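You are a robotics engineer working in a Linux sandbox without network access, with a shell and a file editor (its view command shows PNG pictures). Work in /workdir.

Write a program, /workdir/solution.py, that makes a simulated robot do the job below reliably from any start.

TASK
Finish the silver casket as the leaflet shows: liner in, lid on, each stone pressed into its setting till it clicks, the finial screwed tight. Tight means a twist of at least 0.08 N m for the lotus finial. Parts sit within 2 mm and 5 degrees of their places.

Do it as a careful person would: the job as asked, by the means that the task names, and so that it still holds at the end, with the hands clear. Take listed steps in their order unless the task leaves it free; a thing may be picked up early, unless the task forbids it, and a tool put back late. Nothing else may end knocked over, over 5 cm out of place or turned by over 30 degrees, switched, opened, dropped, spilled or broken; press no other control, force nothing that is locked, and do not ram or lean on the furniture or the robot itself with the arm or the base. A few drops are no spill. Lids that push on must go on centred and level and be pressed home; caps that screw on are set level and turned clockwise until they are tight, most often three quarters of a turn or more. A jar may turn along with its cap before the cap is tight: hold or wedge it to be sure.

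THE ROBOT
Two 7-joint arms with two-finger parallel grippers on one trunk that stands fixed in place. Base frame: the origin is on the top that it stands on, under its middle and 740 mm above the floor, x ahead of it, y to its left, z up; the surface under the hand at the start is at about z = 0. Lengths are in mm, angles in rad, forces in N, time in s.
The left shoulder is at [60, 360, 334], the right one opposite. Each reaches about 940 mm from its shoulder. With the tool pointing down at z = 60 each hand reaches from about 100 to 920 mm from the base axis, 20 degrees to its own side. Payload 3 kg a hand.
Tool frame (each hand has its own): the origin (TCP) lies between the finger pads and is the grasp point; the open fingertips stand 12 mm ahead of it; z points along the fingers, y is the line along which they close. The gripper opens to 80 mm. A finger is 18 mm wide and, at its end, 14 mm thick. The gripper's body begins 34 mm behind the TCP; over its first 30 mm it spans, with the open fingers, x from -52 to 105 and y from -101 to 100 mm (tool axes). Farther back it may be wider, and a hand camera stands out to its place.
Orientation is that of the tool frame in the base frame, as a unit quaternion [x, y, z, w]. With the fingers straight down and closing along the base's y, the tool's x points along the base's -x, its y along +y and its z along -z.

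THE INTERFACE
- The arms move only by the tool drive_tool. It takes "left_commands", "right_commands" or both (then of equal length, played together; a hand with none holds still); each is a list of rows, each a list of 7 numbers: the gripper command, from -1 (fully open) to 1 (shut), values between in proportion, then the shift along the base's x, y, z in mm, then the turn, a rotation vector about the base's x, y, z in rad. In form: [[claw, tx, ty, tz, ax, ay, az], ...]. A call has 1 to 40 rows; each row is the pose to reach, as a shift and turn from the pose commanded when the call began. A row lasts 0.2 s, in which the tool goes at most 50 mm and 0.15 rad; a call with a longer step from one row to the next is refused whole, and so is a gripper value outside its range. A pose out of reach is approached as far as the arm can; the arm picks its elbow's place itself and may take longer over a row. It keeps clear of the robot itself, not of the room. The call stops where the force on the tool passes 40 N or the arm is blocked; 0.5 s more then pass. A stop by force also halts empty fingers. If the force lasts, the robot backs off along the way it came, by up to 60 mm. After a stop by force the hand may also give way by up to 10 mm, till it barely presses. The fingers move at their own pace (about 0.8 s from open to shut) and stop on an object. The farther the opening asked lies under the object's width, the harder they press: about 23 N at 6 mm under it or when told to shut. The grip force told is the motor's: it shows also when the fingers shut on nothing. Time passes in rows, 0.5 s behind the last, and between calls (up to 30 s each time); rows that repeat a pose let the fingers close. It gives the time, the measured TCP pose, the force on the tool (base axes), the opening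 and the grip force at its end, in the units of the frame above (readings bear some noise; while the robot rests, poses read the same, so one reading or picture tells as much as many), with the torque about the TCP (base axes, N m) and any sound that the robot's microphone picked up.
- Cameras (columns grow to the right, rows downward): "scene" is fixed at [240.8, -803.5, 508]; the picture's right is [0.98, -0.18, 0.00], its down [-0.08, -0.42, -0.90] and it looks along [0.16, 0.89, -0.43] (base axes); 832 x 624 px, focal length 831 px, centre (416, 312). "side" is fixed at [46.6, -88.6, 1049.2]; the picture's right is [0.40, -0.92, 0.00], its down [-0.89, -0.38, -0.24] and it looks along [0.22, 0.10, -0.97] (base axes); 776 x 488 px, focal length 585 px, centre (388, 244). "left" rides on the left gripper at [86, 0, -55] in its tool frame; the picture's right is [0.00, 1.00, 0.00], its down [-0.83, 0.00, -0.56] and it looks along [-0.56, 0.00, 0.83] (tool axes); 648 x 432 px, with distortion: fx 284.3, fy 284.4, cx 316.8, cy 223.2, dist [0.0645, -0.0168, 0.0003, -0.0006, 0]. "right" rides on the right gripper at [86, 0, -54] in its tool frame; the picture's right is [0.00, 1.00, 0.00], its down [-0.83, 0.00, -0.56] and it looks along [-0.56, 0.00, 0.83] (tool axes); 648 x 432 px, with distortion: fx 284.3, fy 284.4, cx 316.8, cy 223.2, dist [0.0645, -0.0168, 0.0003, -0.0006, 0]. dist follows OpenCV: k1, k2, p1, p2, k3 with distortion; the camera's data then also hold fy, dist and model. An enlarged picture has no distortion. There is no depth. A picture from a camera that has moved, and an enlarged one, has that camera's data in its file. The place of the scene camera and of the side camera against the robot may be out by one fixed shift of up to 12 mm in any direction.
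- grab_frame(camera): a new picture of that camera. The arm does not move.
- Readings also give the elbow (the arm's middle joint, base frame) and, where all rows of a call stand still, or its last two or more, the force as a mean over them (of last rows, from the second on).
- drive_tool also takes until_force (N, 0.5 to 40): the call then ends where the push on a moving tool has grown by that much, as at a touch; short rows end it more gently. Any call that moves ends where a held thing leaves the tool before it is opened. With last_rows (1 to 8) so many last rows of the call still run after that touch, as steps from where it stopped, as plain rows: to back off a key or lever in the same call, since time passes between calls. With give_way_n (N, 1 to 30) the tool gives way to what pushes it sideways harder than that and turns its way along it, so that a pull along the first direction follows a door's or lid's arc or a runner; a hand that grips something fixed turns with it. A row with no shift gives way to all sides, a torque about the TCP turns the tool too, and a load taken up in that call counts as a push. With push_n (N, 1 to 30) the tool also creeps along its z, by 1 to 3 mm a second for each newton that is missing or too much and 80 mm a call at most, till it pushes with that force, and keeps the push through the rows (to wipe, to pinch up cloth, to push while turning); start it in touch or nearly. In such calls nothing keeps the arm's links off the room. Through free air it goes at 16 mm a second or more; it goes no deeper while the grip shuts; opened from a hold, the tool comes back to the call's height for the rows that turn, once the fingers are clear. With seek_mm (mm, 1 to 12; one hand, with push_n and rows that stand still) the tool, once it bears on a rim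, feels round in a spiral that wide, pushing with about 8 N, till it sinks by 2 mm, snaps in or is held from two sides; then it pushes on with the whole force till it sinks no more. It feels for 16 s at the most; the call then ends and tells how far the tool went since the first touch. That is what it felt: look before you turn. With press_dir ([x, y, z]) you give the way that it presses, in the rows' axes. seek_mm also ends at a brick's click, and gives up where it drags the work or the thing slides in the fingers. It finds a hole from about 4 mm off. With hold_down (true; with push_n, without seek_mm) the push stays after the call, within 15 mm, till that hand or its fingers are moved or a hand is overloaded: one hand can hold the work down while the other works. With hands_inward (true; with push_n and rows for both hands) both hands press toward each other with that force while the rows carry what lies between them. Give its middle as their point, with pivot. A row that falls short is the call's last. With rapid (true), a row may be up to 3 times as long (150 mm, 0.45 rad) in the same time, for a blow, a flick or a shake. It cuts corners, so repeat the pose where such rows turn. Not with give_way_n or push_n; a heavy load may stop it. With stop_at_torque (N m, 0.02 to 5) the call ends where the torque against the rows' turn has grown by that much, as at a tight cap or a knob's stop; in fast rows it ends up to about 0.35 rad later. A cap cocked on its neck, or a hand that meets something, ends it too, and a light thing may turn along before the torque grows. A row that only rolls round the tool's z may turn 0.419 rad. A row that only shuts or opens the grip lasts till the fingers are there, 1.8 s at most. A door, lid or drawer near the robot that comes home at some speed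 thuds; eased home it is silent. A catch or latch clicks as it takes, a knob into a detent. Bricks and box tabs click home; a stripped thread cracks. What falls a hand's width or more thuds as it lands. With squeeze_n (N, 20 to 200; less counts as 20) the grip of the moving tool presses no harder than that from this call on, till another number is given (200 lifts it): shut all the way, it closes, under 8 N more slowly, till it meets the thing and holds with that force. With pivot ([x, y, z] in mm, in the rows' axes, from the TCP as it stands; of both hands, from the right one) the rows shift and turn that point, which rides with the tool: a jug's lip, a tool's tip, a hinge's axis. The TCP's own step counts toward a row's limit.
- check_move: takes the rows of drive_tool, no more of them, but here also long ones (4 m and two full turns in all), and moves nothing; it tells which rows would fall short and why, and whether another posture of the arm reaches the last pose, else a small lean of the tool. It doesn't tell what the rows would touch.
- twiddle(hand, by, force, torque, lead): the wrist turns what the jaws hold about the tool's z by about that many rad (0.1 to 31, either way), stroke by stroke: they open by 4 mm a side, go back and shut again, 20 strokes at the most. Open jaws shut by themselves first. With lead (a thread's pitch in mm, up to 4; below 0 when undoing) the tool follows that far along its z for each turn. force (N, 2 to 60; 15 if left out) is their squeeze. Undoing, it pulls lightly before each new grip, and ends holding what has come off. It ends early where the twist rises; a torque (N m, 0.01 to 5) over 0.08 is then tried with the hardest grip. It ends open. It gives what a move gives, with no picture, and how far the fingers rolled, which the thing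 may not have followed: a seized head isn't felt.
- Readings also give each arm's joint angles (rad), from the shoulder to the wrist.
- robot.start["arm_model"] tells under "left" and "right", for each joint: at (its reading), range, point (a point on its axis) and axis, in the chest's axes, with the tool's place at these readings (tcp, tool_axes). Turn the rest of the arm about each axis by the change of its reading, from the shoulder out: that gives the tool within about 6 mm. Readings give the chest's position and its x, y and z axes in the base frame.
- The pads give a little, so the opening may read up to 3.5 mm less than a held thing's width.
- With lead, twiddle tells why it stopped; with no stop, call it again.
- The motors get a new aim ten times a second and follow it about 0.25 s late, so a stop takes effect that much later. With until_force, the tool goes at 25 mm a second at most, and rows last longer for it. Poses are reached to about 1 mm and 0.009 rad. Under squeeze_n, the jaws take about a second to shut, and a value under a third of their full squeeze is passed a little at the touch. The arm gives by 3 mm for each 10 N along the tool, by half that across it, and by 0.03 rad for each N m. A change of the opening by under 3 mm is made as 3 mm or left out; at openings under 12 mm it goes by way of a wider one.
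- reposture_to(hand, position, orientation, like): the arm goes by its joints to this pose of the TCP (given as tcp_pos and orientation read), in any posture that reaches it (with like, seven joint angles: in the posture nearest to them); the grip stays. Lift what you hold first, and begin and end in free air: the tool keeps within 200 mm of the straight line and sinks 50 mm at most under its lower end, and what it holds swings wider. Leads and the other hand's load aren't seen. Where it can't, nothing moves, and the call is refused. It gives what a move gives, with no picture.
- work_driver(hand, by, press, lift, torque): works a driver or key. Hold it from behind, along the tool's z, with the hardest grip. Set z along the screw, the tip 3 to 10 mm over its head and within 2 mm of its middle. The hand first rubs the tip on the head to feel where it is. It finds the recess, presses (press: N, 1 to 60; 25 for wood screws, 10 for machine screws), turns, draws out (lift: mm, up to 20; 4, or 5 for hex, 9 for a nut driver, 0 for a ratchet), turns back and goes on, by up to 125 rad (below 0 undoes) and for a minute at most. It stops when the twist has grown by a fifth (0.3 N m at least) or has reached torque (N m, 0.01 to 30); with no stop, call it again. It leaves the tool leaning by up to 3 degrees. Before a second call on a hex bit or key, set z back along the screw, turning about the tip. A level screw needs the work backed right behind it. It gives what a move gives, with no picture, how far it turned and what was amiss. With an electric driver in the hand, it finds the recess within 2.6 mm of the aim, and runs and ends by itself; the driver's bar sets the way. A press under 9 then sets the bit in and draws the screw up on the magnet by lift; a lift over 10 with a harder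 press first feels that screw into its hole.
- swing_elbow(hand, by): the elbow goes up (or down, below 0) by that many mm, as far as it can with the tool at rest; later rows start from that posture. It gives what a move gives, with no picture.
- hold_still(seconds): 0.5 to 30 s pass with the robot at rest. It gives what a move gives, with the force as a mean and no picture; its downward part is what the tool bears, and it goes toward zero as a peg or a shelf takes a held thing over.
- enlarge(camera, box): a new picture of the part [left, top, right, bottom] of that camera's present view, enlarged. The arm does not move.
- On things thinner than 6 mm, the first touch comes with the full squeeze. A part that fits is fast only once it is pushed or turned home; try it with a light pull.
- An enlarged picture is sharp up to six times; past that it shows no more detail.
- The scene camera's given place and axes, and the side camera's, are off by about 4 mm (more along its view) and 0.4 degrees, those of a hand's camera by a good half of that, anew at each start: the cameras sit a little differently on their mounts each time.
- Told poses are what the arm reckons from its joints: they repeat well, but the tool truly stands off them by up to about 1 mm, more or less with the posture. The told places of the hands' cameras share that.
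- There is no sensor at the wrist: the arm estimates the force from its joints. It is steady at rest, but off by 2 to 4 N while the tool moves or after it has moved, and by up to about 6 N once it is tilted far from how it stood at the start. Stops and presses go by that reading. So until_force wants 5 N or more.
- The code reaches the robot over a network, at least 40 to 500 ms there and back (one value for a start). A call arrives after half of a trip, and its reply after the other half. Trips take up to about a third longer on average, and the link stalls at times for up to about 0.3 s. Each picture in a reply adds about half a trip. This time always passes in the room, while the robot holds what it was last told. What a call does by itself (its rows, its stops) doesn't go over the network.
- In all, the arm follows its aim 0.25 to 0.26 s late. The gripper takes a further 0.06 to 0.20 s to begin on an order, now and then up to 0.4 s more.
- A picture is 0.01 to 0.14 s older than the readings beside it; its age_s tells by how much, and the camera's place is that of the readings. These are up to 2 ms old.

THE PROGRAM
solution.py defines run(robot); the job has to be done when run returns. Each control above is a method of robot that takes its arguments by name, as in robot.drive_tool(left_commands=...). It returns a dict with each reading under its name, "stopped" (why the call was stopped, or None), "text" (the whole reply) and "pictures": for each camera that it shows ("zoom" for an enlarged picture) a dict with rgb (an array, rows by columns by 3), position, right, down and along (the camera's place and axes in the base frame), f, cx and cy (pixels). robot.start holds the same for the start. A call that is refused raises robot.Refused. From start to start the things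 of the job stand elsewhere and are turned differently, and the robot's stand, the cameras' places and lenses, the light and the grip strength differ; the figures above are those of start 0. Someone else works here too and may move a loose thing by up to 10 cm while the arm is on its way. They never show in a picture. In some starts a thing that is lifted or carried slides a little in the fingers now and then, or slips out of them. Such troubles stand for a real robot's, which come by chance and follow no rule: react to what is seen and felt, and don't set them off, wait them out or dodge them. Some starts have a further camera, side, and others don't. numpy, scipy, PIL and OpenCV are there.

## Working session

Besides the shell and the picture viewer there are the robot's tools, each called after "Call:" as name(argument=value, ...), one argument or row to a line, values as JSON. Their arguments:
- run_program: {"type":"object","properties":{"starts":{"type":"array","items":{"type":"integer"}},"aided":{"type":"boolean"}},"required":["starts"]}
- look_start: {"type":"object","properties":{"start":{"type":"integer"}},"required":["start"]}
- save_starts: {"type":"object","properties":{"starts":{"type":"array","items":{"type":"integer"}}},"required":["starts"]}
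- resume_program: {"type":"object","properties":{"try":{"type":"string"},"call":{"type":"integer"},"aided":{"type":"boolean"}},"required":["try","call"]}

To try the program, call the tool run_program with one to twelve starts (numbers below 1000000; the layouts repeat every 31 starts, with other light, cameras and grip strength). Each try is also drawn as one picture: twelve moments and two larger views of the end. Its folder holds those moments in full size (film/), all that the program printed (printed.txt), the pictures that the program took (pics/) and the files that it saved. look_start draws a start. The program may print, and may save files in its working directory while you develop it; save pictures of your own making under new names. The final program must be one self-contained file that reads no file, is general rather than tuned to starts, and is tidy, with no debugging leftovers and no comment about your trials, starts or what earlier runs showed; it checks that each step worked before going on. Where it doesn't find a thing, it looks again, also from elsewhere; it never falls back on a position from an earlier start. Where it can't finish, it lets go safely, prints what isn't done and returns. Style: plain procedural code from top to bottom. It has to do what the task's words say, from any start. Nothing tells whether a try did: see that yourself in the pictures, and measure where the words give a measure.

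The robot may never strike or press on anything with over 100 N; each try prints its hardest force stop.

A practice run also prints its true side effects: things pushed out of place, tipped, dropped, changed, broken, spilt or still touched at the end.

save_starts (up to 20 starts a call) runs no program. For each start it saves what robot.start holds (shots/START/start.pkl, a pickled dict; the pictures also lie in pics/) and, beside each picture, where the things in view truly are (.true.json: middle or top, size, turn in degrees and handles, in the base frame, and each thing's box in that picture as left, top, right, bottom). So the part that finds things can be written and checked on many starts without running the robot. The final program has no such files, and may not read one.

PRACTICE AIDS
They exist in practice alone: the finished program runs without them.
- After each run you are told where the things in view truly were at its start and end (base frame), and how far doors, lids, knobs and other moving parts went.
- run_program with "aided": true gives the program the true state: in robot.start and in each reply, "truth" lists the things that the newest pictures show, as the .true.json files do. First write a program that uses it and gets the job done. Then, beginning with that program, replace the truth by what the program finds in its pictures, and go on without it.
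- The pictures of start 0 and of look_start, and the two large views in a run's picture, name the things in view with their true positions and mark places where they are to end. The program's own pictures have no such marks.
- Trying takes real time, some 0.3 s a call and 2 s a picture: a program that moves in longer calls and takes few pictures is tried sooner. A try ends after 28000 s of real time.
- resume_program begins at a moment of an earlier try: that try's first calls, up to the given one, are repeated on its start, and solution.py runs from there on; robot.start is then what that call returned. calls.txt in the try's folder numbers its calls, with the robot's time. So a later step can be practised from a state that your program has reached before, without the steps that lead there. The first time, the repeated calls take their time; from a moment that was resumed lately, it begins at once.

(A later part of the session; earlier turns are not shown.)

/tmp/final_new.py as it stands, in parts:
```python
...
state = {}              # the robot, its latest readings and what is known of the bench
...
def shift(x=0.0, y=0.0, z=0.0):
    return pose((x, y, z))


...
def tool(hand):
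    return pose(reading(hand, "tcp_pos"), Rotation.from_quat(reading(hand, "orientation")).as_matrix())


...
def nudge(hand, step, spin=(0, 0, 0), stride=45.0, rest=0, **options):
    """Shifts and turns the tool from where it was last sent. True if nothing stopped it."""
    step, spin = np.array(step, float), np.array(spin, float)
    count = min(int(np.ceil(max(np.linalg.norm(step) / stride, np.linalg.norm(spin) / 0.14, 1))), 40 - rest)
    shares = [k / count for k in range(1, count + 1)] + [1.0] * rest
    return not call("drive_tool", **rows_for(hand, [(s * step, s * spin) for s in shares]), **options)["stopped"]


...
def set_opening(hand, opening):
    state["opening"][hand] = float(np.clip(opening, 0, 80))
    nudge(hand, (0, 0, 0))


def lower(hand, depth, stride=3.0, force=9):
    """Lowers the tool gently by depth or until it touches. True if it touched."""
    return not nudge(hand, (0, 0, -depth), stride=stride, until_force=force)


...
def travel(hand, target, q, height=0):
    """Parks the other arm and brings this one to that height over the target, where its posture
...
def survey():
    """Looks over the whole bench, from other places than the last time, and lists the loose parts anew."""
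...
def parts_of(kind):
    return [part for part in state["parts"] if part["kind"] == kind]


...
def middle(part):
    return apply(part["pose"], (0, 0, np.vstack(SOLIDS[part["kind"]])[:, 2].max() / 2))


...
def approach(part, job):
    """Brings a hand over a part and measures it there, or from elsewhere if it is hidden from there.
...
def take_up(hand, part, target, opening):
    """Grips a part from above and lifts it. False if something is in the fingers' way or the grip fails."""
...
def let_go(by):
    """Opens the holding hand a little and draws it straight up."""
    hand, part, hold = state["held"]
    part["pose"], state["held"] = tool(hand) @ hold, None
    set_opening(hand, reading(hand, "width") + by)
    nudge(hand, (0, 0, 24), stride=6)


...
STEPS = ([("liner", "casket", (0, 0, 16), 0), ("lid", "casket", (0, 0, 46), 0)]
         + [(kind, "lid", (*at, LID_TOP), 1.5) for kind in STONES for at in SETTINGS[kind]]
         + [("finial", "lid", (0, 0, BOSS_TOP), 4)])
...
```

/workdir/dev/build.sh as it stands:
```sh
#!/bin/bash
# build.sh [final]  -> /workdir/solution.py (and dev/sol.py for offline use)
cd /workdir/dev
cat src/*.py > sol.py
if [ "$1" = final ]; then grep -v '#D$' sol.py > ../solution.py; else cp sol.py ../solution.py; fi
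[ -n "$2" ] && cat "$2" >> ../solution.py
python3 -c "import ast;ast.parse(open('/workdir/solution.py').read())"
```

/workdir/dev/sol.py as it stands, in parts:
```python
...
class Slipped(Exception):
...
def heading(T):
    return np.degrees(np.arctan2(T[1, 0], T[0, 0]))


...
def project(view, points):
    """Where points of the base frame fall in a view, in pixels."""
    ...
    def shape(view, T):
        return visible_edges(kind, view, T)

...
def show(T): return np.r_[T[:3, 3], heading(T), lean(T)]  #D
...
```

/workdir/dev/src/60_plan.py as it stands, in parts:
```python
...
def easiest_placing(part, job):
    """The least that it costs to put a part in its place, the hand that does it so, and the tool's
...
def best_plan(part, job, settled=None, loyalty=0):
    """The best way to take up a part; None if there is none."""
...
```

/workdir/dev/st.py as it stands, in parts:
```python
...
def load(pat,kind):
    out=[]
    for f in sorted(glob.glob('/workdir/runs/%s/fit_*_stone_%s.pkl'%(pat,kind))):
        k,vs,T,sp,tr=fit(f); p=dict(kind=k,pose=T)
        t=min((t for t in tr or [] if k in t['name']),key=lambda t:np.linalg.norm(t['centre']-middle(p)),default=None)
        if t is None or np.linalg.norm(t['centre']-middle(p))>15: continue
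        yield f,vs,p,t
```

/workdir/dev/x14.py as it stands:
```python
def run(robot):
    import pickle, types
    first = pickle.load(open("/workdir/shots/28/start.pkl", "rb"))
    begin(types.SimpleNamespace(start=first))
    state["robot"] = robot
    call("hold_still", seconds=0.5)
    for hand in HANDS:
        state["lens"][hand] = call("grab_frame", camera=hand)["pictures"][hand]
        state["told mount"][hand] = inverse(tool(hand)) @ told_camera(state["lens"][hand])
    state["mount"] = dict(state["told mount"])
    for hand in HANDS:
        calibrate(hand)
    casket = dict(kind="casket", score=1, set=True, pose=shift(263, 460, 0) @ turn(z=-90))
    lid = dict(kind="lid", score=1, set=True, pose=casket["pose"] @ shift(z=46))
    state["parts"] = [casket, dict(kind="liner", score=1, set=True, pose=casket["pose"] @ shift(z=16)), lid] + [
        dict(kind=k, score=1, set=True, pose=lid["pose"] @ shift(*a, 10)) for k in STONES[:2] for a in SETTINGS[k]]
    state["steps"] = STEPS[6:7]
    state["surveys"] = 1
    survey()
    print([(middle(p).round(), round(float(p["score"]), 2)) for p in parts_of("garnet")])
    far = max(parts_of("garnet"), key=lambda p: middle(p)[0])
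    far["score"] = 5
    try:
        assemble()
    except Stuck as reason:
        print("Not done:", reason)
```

```bash
cd /workdir; cat dev/src/70_handle.py dev/src/90_main.py
```

```text
# ---------------------------------------------------------------- taking up and putting down

def foreseen(hand, T):
    """The view that a hand's camera will have when the tool is at T, without a picture."""
    view = dict(state["lens"][hand], tool=T, camera=T @ state["mount"][hand], opening=state["opening"][hand])
    return past_load(dict(view, free=unobstructed(view)))


def in_sight(view, points):
    """The share of the points that a view has in plain sight."""
    return sample(view["free"], project(view, points)[:, None]).mean()


def hidden(part, camera):
    """Whether something on the bench stands between a part and a camera."""
    ray = np.linspace(middle(part), camera[:3, 3], 30)[2:]
    return (ray[:, 2] <= state["heights"][2][cells(ray)]).any()


def slant(view, part):
    """How far from the vertical a view looks at a part; None if it does not have the whole part in plain sight."""
    surround = middle(part) + 1.3 * (corners(part) - middle(part))
    if in_sight(view, surround) == 1 and not hidden(part, view["camera"]):
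        return np.degrees(np.arccos(unit(view["camera"][:3, 3] - middle(part))[2]))
    return None


def side_steps(hand, part):
    """Tool poses a step from the present one that show a part from other directions: for a large
    part the fullest view, for a small one the steepest and the flattest view that can be had."""
    hover = tool(hand)
    axes = np.array([unit(np.cross(hover[:3, 1], (0, 0, -1))), hover[:3, 1], (0, 0, 1)])
    steps = [step for step in lattice(range(-90, 91, 30), (0, -70, 70), (0, 30)) if step[:2].any()]
    views = [foreseen(hand, shift(*step @ axes) @ hover) for step in steps]
    if part["kind"] in CORNERS:
        slants = [slant(view, part) for view in views]
        faults = [[np.inf if angle is None else abs(angle - best) for angle in slants] for best in (5, 62)]
    else:
        rim = apply(part["pose"], EDGES[part["kind"]][:, 0])
        faults = [[-40 * in_sight(view, rim) + np.linalg.norm(step - (-70, 0, 0)) / 6
                   for view, step in zip(views, steps)]]
    places = []
    for costs in faults + np.linalg.norm(steps, axis=1) / 10:
        tools = (views[i]["tool"] for i in np.argsort(costs)[:20] if np.isfinite(costs[i]))
        places.append(next((T for T in tools if way_is_clear(hand, T)), None))
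    return [T for T in places if T is not None]


def look_from_above(hand, part):
    """Measures the part under the hand, from there and from a step or two aside."""
    hover, views = tool(hand), []
    for place in side_steps(hand, part) + [hover]:
        if views and place is not hover:
            move(hand, hover, stride=25)
        move(hand, place, stride=25, rest=2)
        views.append(past_load(view_of(hand, part)))
    return locate(part, views)


def inspect(part):
    """Measures a part from wherever a hand can look down on it. False if it is not there."""
    targets = [shift(*middle(part)) @ shift(z=height) @ downward(yaw, tilt)
               for yaw in range(0, 360, 30) for tilt in (0, 30) for height in (70, 120)]
    map_obstacles(without=part)
    costs = [T[2, 3] / 40 + 20 * hidden(part, T @ state["mount"]["left"]) for T in targets]
    map_obstacles()
    hand = travel_to_any(targets, costs)
    if hand:
        map_obstacles(without=part if part["kind"] in CORNERS else None)
        set_opening(hand, 60)
    return bool(hand) and look_from_above(hand, part)


def approach(part, job):
    """Brings a hand over a part and measures it there, or from elsewhere if it is hidden from there.
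    Gives the plan for taking it up, or None if the part is not there or out of the hands' reach."""
    hand, looks, inspected = None, 0, False
    for _ in range(14):
        plan, height = best_plan(part, job, hand, looks ** 2), hover_height(part)
        trace("plan", part["kind"], middle(part), plan and (plan["hand"][0], round(float(plan["cost"]), 1), plan["final"], round(heading(plan["tool"]) + 180), round(np.degrees(np.arcsin(plan["tool"][2, 0]))), plan["after"], round(plan["opening"])))  #D
        if plan is None and looks:
            break
        if plan is None:
            there = inspected = inspect(part)
        else:
            gap, angle = apart(tool(plan["hand"]), above(plan["tool"], height))
            if plan["hand"] == hand and gap < 12 and angle < 10:
                return plan
            before, hand = hand, plan["hand"] if travel(plan["hand"], plan["tool"], plan["q"], height) else None
            if hand is None:
                continue
            blocked = hidden(part, tool(hand) @ state["mount"][hand])
            if hand == before and looks > 2 or blocked and inspected:
                return plan
            set_opening(hand, max(plan["opening"], 40))
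            there = look_from_above(hand, part)
            if blocked and not there:
                there = inspected = inspect(part)
        if not there:
            state["missing"].append((part["kind"], middle(part)))
            survey()
            return None
        looks += 1
    part["score"] = 0       # others of its kind come first
    return None


def squared(part, T):
    """A part's pose once the fingers of the tool at T have turned it square to their pads."""
    if part["kind"] in ROUND or lean(part["pose"]) > 8:
        return part["pose"]
    return part["pose"] @ turn(z=(heading(T) - heading(part["pose"]) + 45) % 90 - 45)


def take_up(hand, part, target, opening):
    """Grips a part from above and lifts it. False if something is in the fingers' way or the grip fails."""
    entry = shift(*part["pose"][:3, 2] * 22 * askew(part)) @ target      # a leaning box is entered along its axis
    height = tool(hand)[2, 3] - entry[2, 3]
    state["opening"][hand] = opening
    settle(hand, above(entry, height), within=1.0)
    if not (lower(hand, height - 6) or lower(hand, 5, stride=1.2)):
        settle(hand, target, within=0.5, until_force=9)
        set_opening(hand, 0)
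        trace("gripped", part["kind"], "width", reading(hand, "width"), "off", difference(target, tool(hand))[0])  #D
        hold = inverse(tool(hand)) @ squared(part, tool(hand))
        hold[1, 3] -= apply(hold, (0, 0, GRIPS[part["kind"]][0]))[1]
        if holds(hand, part):
            nudge(hand, (0, 0, 12), stride=3, rest=2)
            if holds(hand, part):
                state["held"] = (hand, part, hold)
            else:
                trace("grip lost", reading(hand, "width"))  #D
                lower(hand, 12, stride=1.5, force=6)
        if not state["held"]:
            set_opening(hand, opening)
    else: trace("blocked", difference(target, tool(hand))[0])  #D
    nudge(hand, (0, 0, target[2, 3] + 45 - tool(hand)[2, 3]), stride=12)
    return bool(state["held"])


def let_go(by):
    """Opens the holding hand a little and draws it straight up."""
    hand, part, hold = state["held"]
    part["pose"], state["held"] = tool(hand) @ hold, None
    set_opening(hand, reading(hand, "width") + by)
    nudge(hand, (0, 0, 24), stride=6)


def put_down(job, tilt):
    """Sets the held part down on a free spot, the tool at that tilt or as near it as can be."""
    hand, part, _ = state["held"]
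    for share in (1, 0.85, 0.6, 0):
        for target, q in ways_down(job, tilt * share)[:5]:
            if travel(hand, target, q, 25):
                if not lower(hand, tool(hand)[2, 3] - target[2, 3] - 5, force=8):
                    lower(hand, 5.4, stride=1, force=6)
                let_go(by=12)
                part["pose"] = rested(part, part["pose"], state["heights"][2][cells(middle(part))])
                trace("put down", show(part["pose"]), "tilt", tilt * share)  #D
                return
    raise Stuck(f"there is no room to put the {part['kind']} down")


# ---------------------------------------------------------------- the job

# Each step: the part, what it goes on, its place there, and how far it stands proud at first.
STEPS = ([("liner", "casket", (0, 0, 16), 0), ("lid", "casket", (0, 0, 46), 0)]
         + [(kind, "lid", (*at, LID_TOP), 1.5) for kind in STONES for at in SETTINGS[kind]]
         + [("finial", "lid", (0, 0, BOSS_TOP), 4)])


def begin(robot):
    """Sets up the state; until it has been seen, the bench counts as full of tall things."""
    start = robot.start
    state.clear()
    state.update(
        robot=robot, now=start, heard="", steps=list(STEPS), surveys=0, random=np.random.default_rng(0),
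        arms=start["arm_model"], chest=np.array(start["chest position"], float),
        opening={hand: 80.0 for hand in HANDS}, parked={hand: False for hand in HANDS},
        parts=[],                                   # each with its kind, its pose and whether it is set
        missing=[],                                 # kinds and places where a close look found nothing
        held=None,                                  # the hand, the part and its pose in the tool's frame
        refused={hand: [] for hand in HANDS})       # postures that did not work
    state["lens"] = {hand: start["pictures"][hand] for hand in HANDS}
    state["told mount"] = {hand: inverse(tool(hand)) @ told_camera(state["lens"][hand]) for hand in HANDS}
    state["mount"] = dict(state["told mount"])
    unseen = np.clip(1.5 * (MAP_X - 340), 90, 275) + 900 * (MAP_X > 740)
    state["ground"] = np.maximum(robot_heights(), unseen).astype(np.float32)
    map_obstacles()


def prepare():
    """Calibrates the hand cameras, maps the bench and makes sure of the casket's place."""
    for hand in HANDS:
        hand_back_off(hand)
    for hand in HANDS:
        calibrate(hand)
    for _ in range(4):
        survey()
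        for casket in parts_of("casket"):
            if inspect(casket):
                return
            state["missing"].append(("casket", middle(casket)))
            casket["set"] = False
    raise Stuck("the casket is not to be seen")


def assemble():
    while state["steps"]:
        keep()  #D
        kind, host, at, proud = state["steps"][0]
        install(dict(kind=kind, host=parts_of(host)[0], at=at, proud=proud, detours=0))
        state["steps"].pop(0)


def withdraw():
    """Lowers whatever is still held until it rests, lets go and lifts the hands clear."""
    if state["held"]:
        hand, state["held"] = state["held"][0], None
        for _ in range(6):
            if lower(hand, 80, stride=2.5, force=7):
                break
        set_opening(hand, reading(hand, "width") + 12)
    map_obstacles()
    for hand in sorted(HANDS, key=state["parked"].get):
        waypoint(hand, 430, 300, 430)


def run(robot):
    begin(robot)
    try:
        prepare()
        assemble()
    except (Stuck, robot.Refused) as reason:
        print(f"Stopped: {reason}. Not done:", ", ".join(step[0] for step in state["steps"]))
    withdraw()
```

```bash
cd /workdir; python3 - <<'EOF'
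s=open('dev/x14.py').read()
s=s.replace('''    far["score"] = 5
    try:
''','''    job = dict(kind="garnet", host=lid, at=STEPS[6][2], proud=1.5, detours=0)
    job["ease"], job["setter"], job["tilt"] = easiest_placing(far, job)
    phantom = dict(kind="garnet", score=2, pose=shift(544, 600, 0))
    state["parts"].append(phantom)
    plan2 = best_plan(phantom, job)
    state["parts"].remove(phantom)
    print("plan2", plan2 and (plan2["hand"], show(plan2["tool"])))
    plan = approach(far, job)
    print("took", take_up(plan["hand"], far, plan["tool"], plan["opening"]))
    print("travel", travel(plan2["hand"], plan2["tool"], plan2["q"], 30))
    lower(plan2["hand"], 29, stride=2)
    let_go(by=8)
    survey()
    print([(middle(p).round(), round(float(p["score"]), 2)) for p in parts_of("garnet")])
    far = max(parts_of("garnet"), key=lambda p: middle(p)[0])
    far["score"] = 5
    try:
''')
open('dev/x15.py','w').write(s)
EOF
dev/build.sh dev x15.py; sed -n 214,230p dev/src/60_plan.py
```

```text
def best_plan(part, job, settled=None, loyalty=0):
    """The best way to take up a part; None if there is none."""
    map_obstacles(without=part)
    if askew(part):
        return next(iter(ranked(part, job, list(askew_grips(part)), settled, loyalty)), None)
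    options = list(grips(part, 15))
    found = ranked(part, job, options, settled, loyalty)
    if not found or found[0]["cost"] > min(option["cost"] for option in options) + 15:
        found += ranked(part, job, options[:1] + list(off_centre(part, grips(part, 7.5))), settled, loyalty)
    for side in (0, 1, -1):
        if not found:
            finer = grips(part, 4, np.arange(-37, 57, 1.5), (1.3, 3.8, 5.6), side)
            found = ranked(part, job, options[:1] + list(off_centre(part, finer)), settled, loyalty)
    return min(found, key=lambda plan: plan["cost"], default=None)


def free_spots(hand, part, job):
```

Call:
resume_program(
  try="065_start214",
  call=842,
  aided=true,
)

```text
start 214: the program crashed; ended at 1401 s after 85 calls; force stops 0; side effects: none; picture: runs/067_start214/film.png
truly, at the start (base frame, mm): velvet liner middle [425.0, 551.0, 14.0], turned -83.0 degrees; casket lid middle [101.0, 658.0, 16.0], turned 80.0 degrees; oval turquoise middle [345.0, 195.0, 10.0], turned 154.0 degrees; oval turquoise middle [252.0, 335.0, 14.0], turned 168.0 degrees; square amethyst middle [64.0, 217.0, 5.0], turned -44.0 degrees; square amethyst middle [383.0, 427.0, 5.0], turned 18.0 degrees; round garnet middle [454.0, 464.0, 5.0], turned -174.0 degrees; round garnet middle [417.0, 454.0, 5.0], turned -27.0 degrees; round garnet middle [167.0, 518.0, 5.0], turned 29.0 degrees; round garnet middle [260.0, 136.0, 5.0], turned -163.0 degrees; lotus finial middle [392.0, 156.0, 11.0], turned 21.0 degrees; leaflet middle [564.0, -110.0, 133.0], turned -90.0 degrees; leaflet middle [600.0, 369.0, 133.0], turned -88.0 degrees; teal-stone link middle [353.0, 58.0, 25.0], turned -90.0 degrees; teal-stone link middle [293.0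, 58.0, 25.0], turned -90.0 degrees; silver casket middle [263.0, 460.0, 32.0], turned -90.0 degrees
truly, at the end (base frame, mm): casket lid middle [263.0, 459.0, 62.0], turned -90.0 degrees; oval turquoise middle [263.0, 490.0, 62.0], turned -92.0 degrees; oval turquoise middle [263.0, 428.0, 62.0], turned 87.0 degrees; square amethyst middle [291.0, 459.0, 61.0], turned 0.0 degrees; square amethyst middle [235.0, 459.0, 61.0], turned 0.0 degrees; round garnet middle [435.0, 467.0, 5.0], turned -115.0 degrees; round garnet middle [167.0, 518.0, 5.0], turned 29.0 degrees; round garnet middle [260.0, 135.0, 5.0], turned -154.0 degrees; lotus finial middle [392.0, 156.0, 11.0], turned 21.0 degrees; leaflet middle [600.0, 369.0, 133.0], turned -88.0 degrees; silver casket middle [263.0, 459.0, 32.0], turned -90.0 degrees; sorting board middle [283.0, 275.0, 4.0], turned -90.0 degrees; hand file middle [309.0, 984.0, 8.0], turned 8.0 degrees
[(array([262., 136.,   5.]), 0.63), (array([418., 452.,   5.]), 0.59), (array([168., 516.,   5.]), 0.56)]
plan2 ('left', array([513.55, 602.36,  15.63, -84.  , 157.  ]))
took False
travel True
Traceback (most recent call last):
  File "solution.py", line 2122, in run
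    let_go(by=8)
    ~~~~~~^^^^^^
  File "solution.py", line 1749, in let_go
    hand, part, hold = state["held"]
    ^^^^^^^^^^^^^^^^
TypeError: cannot unpack non-iterable NoneType object
```

```bash
cd /workdir; cat dev/src/99_trace.py; cat runs/067_start214/printed.txt | head -40; tail -32 runs/067_start214/calls.txt
```

```text
np.set_printoptions(precision=2, suppress=True, linewidth=200, legacy="1.25")  #D
def trace(*words):  #D
    line = " ".join([f"[{state.get('now',{}).get('time_s',0):.0f}]"] + [str(round(float(w), 2) if isinstance(w, (float, np.floating)) else w) for w in words])  #D
    if state.get("offline"): print(line)  #D
    else: open("trace.txt", "a").write(line + "\n")  #D
def show(T): return np.r_[T[:3, 3], heading(T), lean(T)]  #D
def check(part):  #D
    near = [t for t in state.get("truth") or [] if part["kind"] in t["name"].split()[-1]]  #D
    if near:  #D
        t = min(near, key=lambda t: np.linalg.norm(t["centre"] - middle(part)))  #D
        trace("   truth err", part["kind"], middle(part) - t["centre"], "yaw", (heading(part["pose"]) - t["yaw"] + 45) % 90 - 45, "tilt", t["tilt"])  #D
def keep():  #D
    import pickle; pickle.dump({k: v for k, v in state.items() if k not in ("robot", "now", "heights")}, open("state_%02d_%.2f.pkl" % (11 - len(state["steps"]), state["now"]["time_s"]), "wb"))  #D
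def dump(tag, kind, views, start, spread):  #D
    if state.get("offline") or state.get("dumped") is views[-1]["rgb"]: return  #D
    import pickle; state["dumped"] = views[-1]["rgb"]; state["dumps"] = state.get("dumps", 0) + 1  #D
    pickle.dump((kind, [{k: v for k, v in view.items() if k != "log"} for view in views], start, spread, state.get("truth")), open("fit_%04d_%03d_%s_%s.pkl" % (state["now"]["time_s"], state["dumps"], tag, kind), "wb"))  #D
def watch(control, reply):  #D
    for hand in HANDS if "left_tcp_pos" in reply else ():  #D
        q = np.array(reply[hand + "_joint angles"]); old = state.setdefault("oldq", {}).get(hand, q)  #D
        if abs(q[2] - old[2]) > .45 or hand not in state["oldq"]: trace("  swivel", hand, control, reading(hand, "tcp_pos"), q); state["oldq"][hand] = q  #D
[(array([262., 136.,   5.]), 0.63), (array([418., 452.,   5.]), 0.59), (array([168., 516.,   5.]), 0.56)]
plan2 ('left', array([513.55, 602.36,  15.63, -84.  , 157.  ]))
took False
travel True
Traceback (most recent call last):
  File "solution.py", line 2122, in run
    let_go(by=8)
    ~~~~~~^^^^^^
  File "solution.py", line 1749, in let_go
    hand, part, hold = state["held"]
    ^^^^^^^^^^^^^^^^
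TypeError: cannot unpack non-iterable NoneType object
896 1332.8 s grab_frame
897 1350.6 s reposture_to
898 1350.8 s check_move
899 1352.4 s drive_tool
900 1354.0 s drive_tool
901 1354.3 s check_move
902 1354.5 s check_move
903 1356.3 s drive_tool
904 1356.6 s enlarge
905 1358.0 s drive_tool
906 1360.0 s drive_tool
907 1360.2 s enlarge
908 1362.3 s drive_tool
909 1362.5 s enlarge
910 1366.2 s drive_tool
911 1369.8 s drive_tool
912 1371.5 s drive_tool
913 1372.9 s drive_tool
914 1374.2 s drive_tool
915 1376.2 s drive_tool
916 1377.6 s drive_tool
917 1379.0 s drive_tool
918 1380.3 s drive_tool
919 1380.7 s check_move
920 1382.2 s drive_tool
921 1383.4 s drive_tool
922 1384.7 s drive_tool
923 1388.2 s reposture_to
924 1388.5 s check_move
925 1390.2 s drive_tool
926 1396.9 s drive_tool
927 1400.7 s drive_tool
```

```bash
cd /workdir; ls runs/067_start214 | head -30; cat runs/067_start214/trace.txt | cut -c1-220; ls runs/067_start214/pics | tail -8; grep -v swivel runs/066_start214/trace.txt | cut -c1-200 | tail -30
```

```text
calls.txt
film
film.png
fit_1362_001_stone_garnet.pkl
pics
printed.txt
solution.py
trace.txt
[1263]   swivel left hold_still [445.  579.9 194.6] [-2.33 -0.42  1.57  2.44 -2.04 -0.46 -1.57]
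[1263]   swivel right hold_still [ 169.7 -759.7  430.2] [-1.26 -0.46 -0.04  2.28 -0.01  1.32  0.01]
[1265] !! drive_tool thud 
[1270] calibrated [0.84, 0.84, 0.84, 0.84, 0.84, 0.84] [ 85.35  -2.73 -52.82] [ 85.67   0.87 -54.96] [ 0.16 -0.    0.13]
[1278] calibrated [0.82, 0.82, 0.82, 0.82, 0.82, 0.82] [ 87.01  -1.28 -56.45] [ 85.59   0.64 -54.49] [0.01 0.   0.27]
[1287]   swivel left reposture_to [170.3 759.5 430.1] [-1.28 -0.46 -0.02  2.29 -0.01  1.31  0.01]
[1333] survey [('fin', 1.02, 393, 156), ('boa', 0.79, 284, 274), ('gar', 0.63, 262, 136), ('gar', 0.59, 418, 452), ('gar', 0.56, 168, 516)]
[1333] plan garnet [418. 452.   5.] ('l', 1.2, True, 315, 0, 0, 22)
[1362] stone garnet [416.97 451.01  -0.3  175.34   0.33] [(0, 24, 0.96), (177, 22, 0.91), (98, -8, 0.72), (0, 11, 0.95), (173, -2, 0.8)]
[1362]    truth err garnet [-0.01 -3.01 -0.3 ] yaw 22.34 tilt 0
[1362] plan garnet [416.99 450.99   4.7 ] ('l', 1.2, True, 315, 0, 0, 22)
[1374] gripped garnet width 10.4 off [-0.09 -0.2   0.23]
[1376] !! drive_tool None stopped in row 6 (left hand): the held thing left the tool; the commanded pose is now the measured o
[1376] grip lost 0.0
959_left.json
959_left.png
967_zoom.json
967_zoom.png
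970_zoom.json
970_zoom.png
972_zoom.json
972_zoom.png
[1270] calibrated [0.8, 0.8, 0.8, 0.79, 0.8, 0.8] [ 85.35  -2.68 -52.86] [ 85.44   0.59 -54.85] [ 0.17 -0.    0.13]
[1278] calibrated [0.86, 0.84] [ 87.01  -1.37 -56.44] [ 85.9    0.93 -53.99] [0.02 0.   0.28]
[1332] survey [('fin', 1.0, 393, 156), ('boa', 0.8, 284, 274), ('gar', 0.62, 262, 136), ('gar', 0.59, 418, 452), ('gar', 0.55, 168, 516)]
[1332] plan garnet [418. 452.   5.] ('l', 1.2, True, 315, 0, 0, 22)
[1356] stone garnet [417.01 451.46  -0.16 171.23   0.19] [(0, 26, 0.97), (177, 24, 0.92), (94, -3, 0.74), (0, 13, 0.96), (169, 6, 0.88)]
[1356]    truth err garnet [ 0.01 -2.52 -0.16] yaw 18.23 tilt 0
[1356] plan garnet [417.01 451.48   4.84] ('l', 1.2, True, 315, 0, 0, 22)
[1370] gripped garnet width 10.4 off [-0.11 -0.07 -0.22]
[1376] swing refused left [352.01 414.11 175.  ] [-2.45  0.45  2.57  2.97  1.93 -0.3   1.13]
[1378] !! reposture_to thud stopped (left hand): the held thing left the tool; the commanded pose is now the measured one
[1378] slipped
[1420] survey [('fin', 1.1, 395, 156), ('boa', 0.79, 284, 272), ('gar', 0.57, 418, 438), ('gar', 0.55, 260, 134), ('gar', 0.51, 168, 516)]
[1420] plan garnet [418. 438.   5.] ('l', 1.2, True, 315, 0, 0, 22)
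[1444] stone garnet [ 416.67  437.41   -0.22 -140.      0.14] [(0, 26, 0.98), (178, 22, 0.92), (100, -8, 0.72), (0, 14, 0.98), (178, 13, 0.92)]
[1444]    truth err garnet [-0.34 -2.58 -0.22] yaw 44.0 tilt 0
[1444] plan garnet [416.66 437.42   4.78] ('l', 1.2, True, 315, 0, 0, 22)
[1455] gripped garnet width 10.4 off [-0.26 -0.02  0.13]
[1461] swing refused left [352.15 414.06 175.  ] [-2.45  0.45  2.56  2.96  1.95 -0.3   1.04]
[1473] cannot reach left [233.07 425.56 111.8 ] row 1 (row 1: the arm would meet the robot's body; short by 9.0 mm and 0.0 rad; another posture of the arm reaches the las
[1477] shape lid [263.83 458.15  46.11 -90.16   0.17] [0.9]
[1477]    truth err lid [ 0.83 -0.8   0.11] yaw -0.16 tilt 0
[1477] in hand garnet turned 0.0 slid -0.0
[1490] stone down (0, 0, 0) [0.35 0.05 1.04] [0.1 1.  1. ]
[1504]   press [0.3  0.   2.66] [ 0.4  1.  -1. ]
[1506]   press [0.4  0.   1.66] [-0.6  0.3  0. ]
[1508]   press [0.4  0.   1.46] [-1.   0.   3.4]
[1509]   press [0.4  0.1  1.16] [-0.1 -1.2  8. ]
[1511] !! drive_tool snap 
[1511]   press [0.4  0.2  0.06] [-0.2 -2.9  8.6]
[1511] pressed True [0.4  0.2  0.06] [-0.2 -2.9  8.6]
```

```bash
cd /workdir; cat dev/off.py | head -30; grep -h "truth err garnet" runs/05*/trace.txt | awk '{gsub(/[\[\]]/," "); print $5,$6}' | python3 -c "
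import sys,numpy as np
a=np.array([[float(x) for x in l.split()] for l in sys.stdin]); n=np.linalg.norm(a,axis=1); print(len(n),np.percentile(n,[50,90,97,100]))"
cat > /tmp/v.py <<'EOF'
import sys,pickle,numpy as np,cv2
sys.path.insert(0,'/workdir/dev')
import sol
from sol import *
kind,views,start,spread,truth=pickle.load(open('/workdir/runs/067_start214/fit_1362_001_stone_garnet.pkl','rb'))
t=[t for t in truth if 'garnet' in t['name']]
print(t)
out=[]
for v in views:
    im=v['rgb'].copy().astype(np.uint8)
    print(v['tool'][:3,3], v['camera'][:3,3], heading(v['tool']))
    for c,col in (((417,454),(0,255,0)),((416.97,451.01),(255,255,0))):
        a=np.linspace(0,6.28,40); p=np.c_[c[0]+6*np.cos(a),c[1]+6*np.sin(a),0*a+2]
        px=project(v,p)
        for q in px: cv2.circle(im,tuple(int(x) for x in q),1,col,-1)
    out.append(cv2.resize(im,(500,int(500*im.shape[0]/im.shape[1]))))
h=min(o.shape[0] for o in out)
cv2.imwrite('/tmp/v.png',np.hstack([o[:h] for o in out])[...,::-1])
EOF
python3 /tmp/v.py
```

```text
import sol,pickle,time,types,json,glob,os,re,numpy as np,cv2
from sol import *
from vis import sheet
def start(n):
    begin(types.SimpleNamespace(start=pickle.load(open('/workdir/shots/%d/start.pkl'%n,'rb')))); state['offline']=True
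def pic(f):
    f=os.path.splitext(f)[0]; c=json.load(open(f+'.json')); c['rgb']=cv2.imread(f+'.png')[:,:,::-1].copy(); return c
def view(f,hand,w):
    state['now']=dict(state['now'],**{hand+'_width':w}); return make_view(hand,pic(f))
def surveyed(n,run='013'):
    start(n); fs=[f for f in sorted(glob.glob('/workdir/runs/%s_start%d/pics/*.png'%(run,n))) if '/000_' not in f and 'zoom' not in f]
    return [view(f,'left' if 'left' in f else 'right',8) for f in fs]
def truth(n):
    out={}
    for f in glob.glob('/workdir/shots/%d/pics/*.true.json'%n):
        for t in json.load(open(f))['things']: out[(t['name'],tuple(t['centre']))]=t
    return list(out.values())
SET=[0,1,3,6,10,11,12,14,19,25,28,30]
K4=np.load('/workdir/dev/k004.npy'); K4T=pose(K4[:3],turn(*K4[3:6])[:3,:3])
def pk(f,hand='right',w=None):
    c=pickle.load(open(f,'rb')); state['now']=dict(state['now'],**{hand+'_width':c['reading'][hand+'_width'] if w is None else w}); return make_view(hand,c)
def draw(v,P,col=(0,255,0),im=None):
    im=v['rgb'][:,:,::-1].copy() if im is None else im
    for u in project(v,P): cv2.circle(im,(int(round(u[0]*8)),int(round(u[1]*8))),8,col,-1,cv2.LINE_AA,3)
    return im
def scene(n):
    f='/tmp/scene%d.pkl'%n; start(n)
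    if not os.path.exists(f):
        vs=surveyed(n); found=read_bench(vs,[]); T=truth(n)
        for p in found:
126 [1.10034082 1.93655248 2.19797199 2.47655002]
[{'name': 'round garnet', 'centre': [417.0, 454.0, 5.0], 'size': [12.0, 12.0, 10.0], 'yaw': -27.0, 'tilt': 0, 'foot_top_z': [0.0, 10.0]}, {'name': 'round garnet', 'centre': [167.0, 518.0, 5.0], 'size': [12.0, 12.0, 10.0], 'yaw': 29.0, 'tilt': 0, 'foot_top_z': [0.0, 10.0]}, {'name': 'round garnet', 'centre': [260.0, 135.0, 5.0], 'size': [12.0, 12.0, 10.0], 'yaw': -154.0, 'tilt': 0, 'foot_top_z': [0.0, 10.0]}]
[459.44 407.48  89.89] [397.09 466.12 142.37] 134.9664070964272
[352.91 513.99  60.03] [290.59 572.63 112.57] 134.93537787783356
[416.85 450.34  59.6 ] [354.4  508.52 112.47] 135.24164342875966
```

```bash
cd /workdir; python3 - <<'EOF'
s=open('dev/x15.py').read()
a=s.index('    plan = approach(far, job)'); b=s.index('    survey()\n    print([(middle(p).round(), round(float(p["score"]), 2)) for p in parts_of("garnet")])\n    far = max(parts_of("garnet"), key=lambda p: middle(p)[0])\n    far["score"] = 5')
s=s[:a]+'''    for _ in range(4):
        try:
            far = max(parts_of("garnet"), key=lambda p: middle(p)[0])
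            plan = approach(far, job)
            if take_up(plan["hand"], far, plan["tool"], plan["opening"]):
                print("travel", travel(plan2["hand"], plan2["tool"], plan2["q"], 30))
                nudge("left", (0, 0, -24), stride=3)
                nudge("left", (30, -2, 0), stride=2, until_force=8)
                lower("left", 6, stride=1)
                print(show(tool("left")))
                set_opening("left", 18)
                state["held"] = None
                nudge("left", (0, 25, 5), stride=4)
                nudge("left", (-30, 0, 30), stride=4)
                break
        except Slipped:
            pass
        print("lost")
        survey()
'''+s[b:]
open('dev/x15.py','w').write(s)
EOF
dev/build.sh dev x15.py
```

```text
(no output)
```

Call:
resume_program(
  try="065_start214",
  call=842,
  aided=true,
)

```text
start 214: the program ran to its end; ended at 1787 s after 323 calls; force stops 0; side effects: none; picture: runs/068_start214/film.png
truly, at the start (base frame, mm): velvet liner middle [425.0, 551.0, 14.0], turned -83.0 degrees; casket lid middle [101.0, 658.0, 16.0], turned 80.0 degrees; oval turquoise middle [345.0, 195.0, 10.0], turned 154.0 degrees; oval turquoise middle [252.0, 335.0, 14.0], turned 168.0 degrees; square amethyst middle [64.0, 217.0, 5.0], turned -44.0 degrees; square amethyst middle [383.0, 427.0, 5.0], turned 18.0 degrees; round garnet middle [454.0, 464.0, 5.0], turned -174.0 degrees; round garnet middle [417.0, 454.0, 5.0], turned -27.0 degrees; round garnet middle [167.0, 518.0, 5.0], turned 29.0 degrees; round garnet middle [260.0, 136.0, 5.0], turned -163.0 degrees; lotus finial middle [392.0, 156.0, 11.0], turned 21.0 degrees; leaflet middle [564.0, -110.0, 133.0], turned -90.0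 degrees; leaflet middle [600.0, 369.0, 133.0], turned -88.0 degrees; teal-stone link middle [353.0, 58.0, 25.0], turned -90.0 degrees; teal-stone link middle [293.0, 58.0, 25.0], turned -90.0 degrees; silver casket middle [263.0, 460.0, 32.0], turned -90.0 degrees
truly, at the end (base frame, mm): casket lid middle [264.0, 459.0, 62.0], turned -90.0 degrees; oval turquoise middle [264.0, 490.0, 62.0], turned -92.0 degrees; oval turquoise middle [264.0, 428.0, 62.0], turned 88.0 degrees; square amethyst middle [292.0, 459.0, 61.0], turned 0.0 degrees; square amethyst middle [236.0, 459.0, 61.0], turned 0.0 degrees; round garnet middle [543.0, 594.0, 5.0], turned 107.0 degrees; round garnet middle [167.0, 518.0, 5.0], turned 29.0 degrees; round garnet middle [293.0, 413.0, 61.0], turned 121.0 degrees; lotus finial middle [392.0, 156.0, 11.0], turned 21.0 degrees; silver casket middle [264.0, 460.0, 32.0], turned -90.0 degrees; sorting board middle [283.0, 275.0, 4.0], turned -90.0 degrees; leaflet middle [605.0, 369.0, 133.0], turned -89.0 degrees; teal-stone link middle [293.0, 58.0, 25.0], turned -90.0 degrees; link rest middle [290.0, 58.0, 7.0], turned -90.0 degrees; teal-stone link middle [233.0, 58.0, 25.0], turned -90.0 degrees; teal-stone link middle [353.0, 58.0, 25.0], turned -90.0 degrees
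[(array([262., 136.,   5.]), 0.63), (array([418., 452.,   5.]), 0.6), (array([168., 516.,   5.]), 0.56)]
plan2 ('left', array([513.55, 602.36,  15.63, -84.  , 157.  ]))
lost
travel True
[542.9  601.    16.2  -84.64 156.27]
[(array([262., 136.,   5.]), 0.63), (array([538., 592.,   5.]), 0.57), (array([168., 516.,   5.]), 0.56), (array([550., 592.,   5.]), 0.34)]
```

```bash
cd /workdir; grep -v swivel runs/068_start214/trace.txt | cut -c1-220 | tail -50; ls runs/068_start214/pics | wc -l
```

```text
[1381] gripped garnet width 10.4 off [ 0.42 -0.59  0.02]
[1388] !! drive_tool thud stopped in row 2 (left hand): the held thing left the tool; the commanded pose is now the measured o
[1410] swing refused left [221.36 153.01 277.87] [ 0.95 -0.44  0.    2.63 -0.05  1.53 -0.08]
[1437] survey [('fin', 1.1, 395, 156), ('boa', 0.8, 284, 272), ('gar', 0.58, 416, 450), ('gar', 0.56, 260, 134), ('gar', 0.52, 168, 516)]
[1437] plan garnet [416. 450.   5.] ('l', 1.2, True, 315, 0, 0, 22)
[1459] stone garnet [415.67 450.45  -0.31  -2.11   0.25] [(0, 25, 0.98), (177, 22, 0.92), (94, -6, 0.73), (0, 13, 0.97), (177, 11, 0.9)]
[1459]    truth err garnet [-0.35 -2.56 -0.31] yaw 32.89 tilt 0
[1459] plan garnet [415.65 450.44   4.69] ('l', 1.2, True, 315, 0, 0, 22)
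[1471] gripped garnet width 10.7 off [-0.16  0.16 -0.26]
[1528] no clear swing right [ 170. -760.  430.] 360
[1559] survey [('fin', 1.02, 393, 156), ('boa', 0.79, 284, 274), ('gar', 0.63, 262, 136), ('gar', 0.57, 538, 592), ('gar', 0.56, 168, 516), ('gar', 0.34, 550, 592)]
[1559] plan garnet [550. 592.   5.] None
[1591] stone garnet [544.02 593.23  -0.22  37.27   0.22] [(0, 24, 0.99), (179, 8, 0.84), (83, -18, 0.63), (0, 8, 0.99), (171, -10, 0.74)]
[1591]    truth err garnet [ 1.01 -0.75 -0.22] yaw 20.27 tilt 0
[1591] plan garnet [544.01 593.25   4.78] None
[1591] plan garnet [262. 136.   5.] ('r', 5.0, False, 75, 0, 0, 22)
[1634] stone garnet [261.74 135.65  -0.33 149.53   0.06] [(0, 23, 0.94), (178, 22, 0.92), (92, -5, 0.73), (0, 10, 0.94), (176, 11, 0.9)]
[1634]    truth err garnet [ 1.74  0.65 -0.33] yaw 33.53 tilt 0
[1634] plan garnet [261.74 135.65   4.67] ('r', 4.3, False, 75, 0, 0, 22)
[1647] gripped garnet width 10.4 off [-0.34  0.25 -0.06]
[1650] ways down [(-0.9, 424, 220), (-0.9, 424, 220), (-0.9, 424, 220), (-0.9, 424, 220)] 4
[1667] put down [423.88 219.7    0.   114.45   0.  ] tilt 0
[1667] plan garnet [423.88 219.7    5.  ] ('l', 1.6, True, 225, 0, 0, 22)
[1674] no clear swing right [ 170. -760.  430.] 360
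[1699] stone garnet [421.47 218.04  -0.38   3.28   0.13] [(0, 26, 0.99), (177, 22, 0.91), (92, -2, 0.76), (0, 14, 0.99), (177, 12, 0.91)]
[1699]    truth err garnet [-1.54 -0.96 -0.38] yaw 13.28 tilt 0
[1699] plan garnet [421.46 218.04   4.62] ('l', 0.9, True, 225, 0, 0, 22)
[1711] gripped garnet width 10.7 off [0.13 0.36 0.39]
[1717] swing refused left [338.32 452.54 175.  ] [ 1.85  0.53 -2.38  2.93 -2.05 -0.32 -1.58]
[1721] swing refused left [393.5  414.05  93.67] [ 1.35  0.32 -1.58  2.87 -1.37 -0.05 -1.71]
[1721] cannot reach left [338.32 452.54 175.  ] row 19, 20, 21, 22, 23 (row 19: joint 4 at its end (1 is at the shoulder); short by 5.0 mm and 0.017 rad; another posture 
[1727] swing refused left [338.32 452.54 175.  ] [ 1.85  0.53 -2.38  2.93 -2.05 -0.32 -1.58]
[1729] posture differs [ 0.48 -0.03 -0.1   2.76 -0.32  0.41 -0.28] [ 0.8  -0.03 -0.42  2.76 -0.35  0.41 -0.26]
[1733] swing refused left [404.08 396.66  98.39] [ 1.43  0.31 -1.6   2.86 -1.37 -0.03 -1.05]
[1733] cannot reach left [338.32 452.54 175.  ] row 20, 21, 22, 23 (row 20: joint 4 at its end (1 is at the shoulder); short by 10.0 mm and 0.052 rad; another posture of 
[1733] travel failed left [292.36 413.97  72.58] [ 1.01  0.23 -1.42  2.74 -2.56 -0.43 -1.  ] [338.32 452.54 175.  ]
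[1735] swing refused left [412.36 413.97 175.  ] [-2.2   0.28  2.3   2.77  1.98 -0.26  1.11]
[1749] cannot reach left [232.07 416.58 111.4 ] row 1 (row 1: the arm would meet the robot's body; short by 15.0 mm and 0.0 rad; another posture of the arm reaches the la
[1753] shape lid [263.47 458.6   45.92 -90.14   0.21] [0.88]
[1753]    truth err lid [ 0.48 -0.34 -0.08] yaw -0.14 tilt 0
[1753] in hand garnet turned 0.0 slid -0.15
[1765] stone down (0, 0, 0) [0.47 0.35 1.16] [-1.2  0.2  0. ]
[1776]   press [0.14 0.43 1.74] [-1.1  0.9 -0.6]
[1778]   press [0.14 0.53 1.54] [-1.3  1.1  2.5]
[1780]   press [0.14 0.53 1.34] [-2.1  0.4  7.3]
[1782]   press [0.14 0.33 1.24] [-3.4 -0.5 11.9]
[1783]   press [-0.36  0.23  0.94] [-1.9 -0.2 11.6]
[1785] !! drive_tool snap 
[1785]   press [0.14 0.23 0.14] [-1.2 -1.2 13.9]
[1785] pressed True [0.14 0.23 0.14] [-1.2 -1.2 13.9]
96
```

```bash
cd /workdir; dev/build.sh final; cp solution.py dev/final_069.py; grep -n "open(\|pickle\|trace(\|truth\|#D" solution.py; wc -l solution.py
```

```text
2025 solution.py
```

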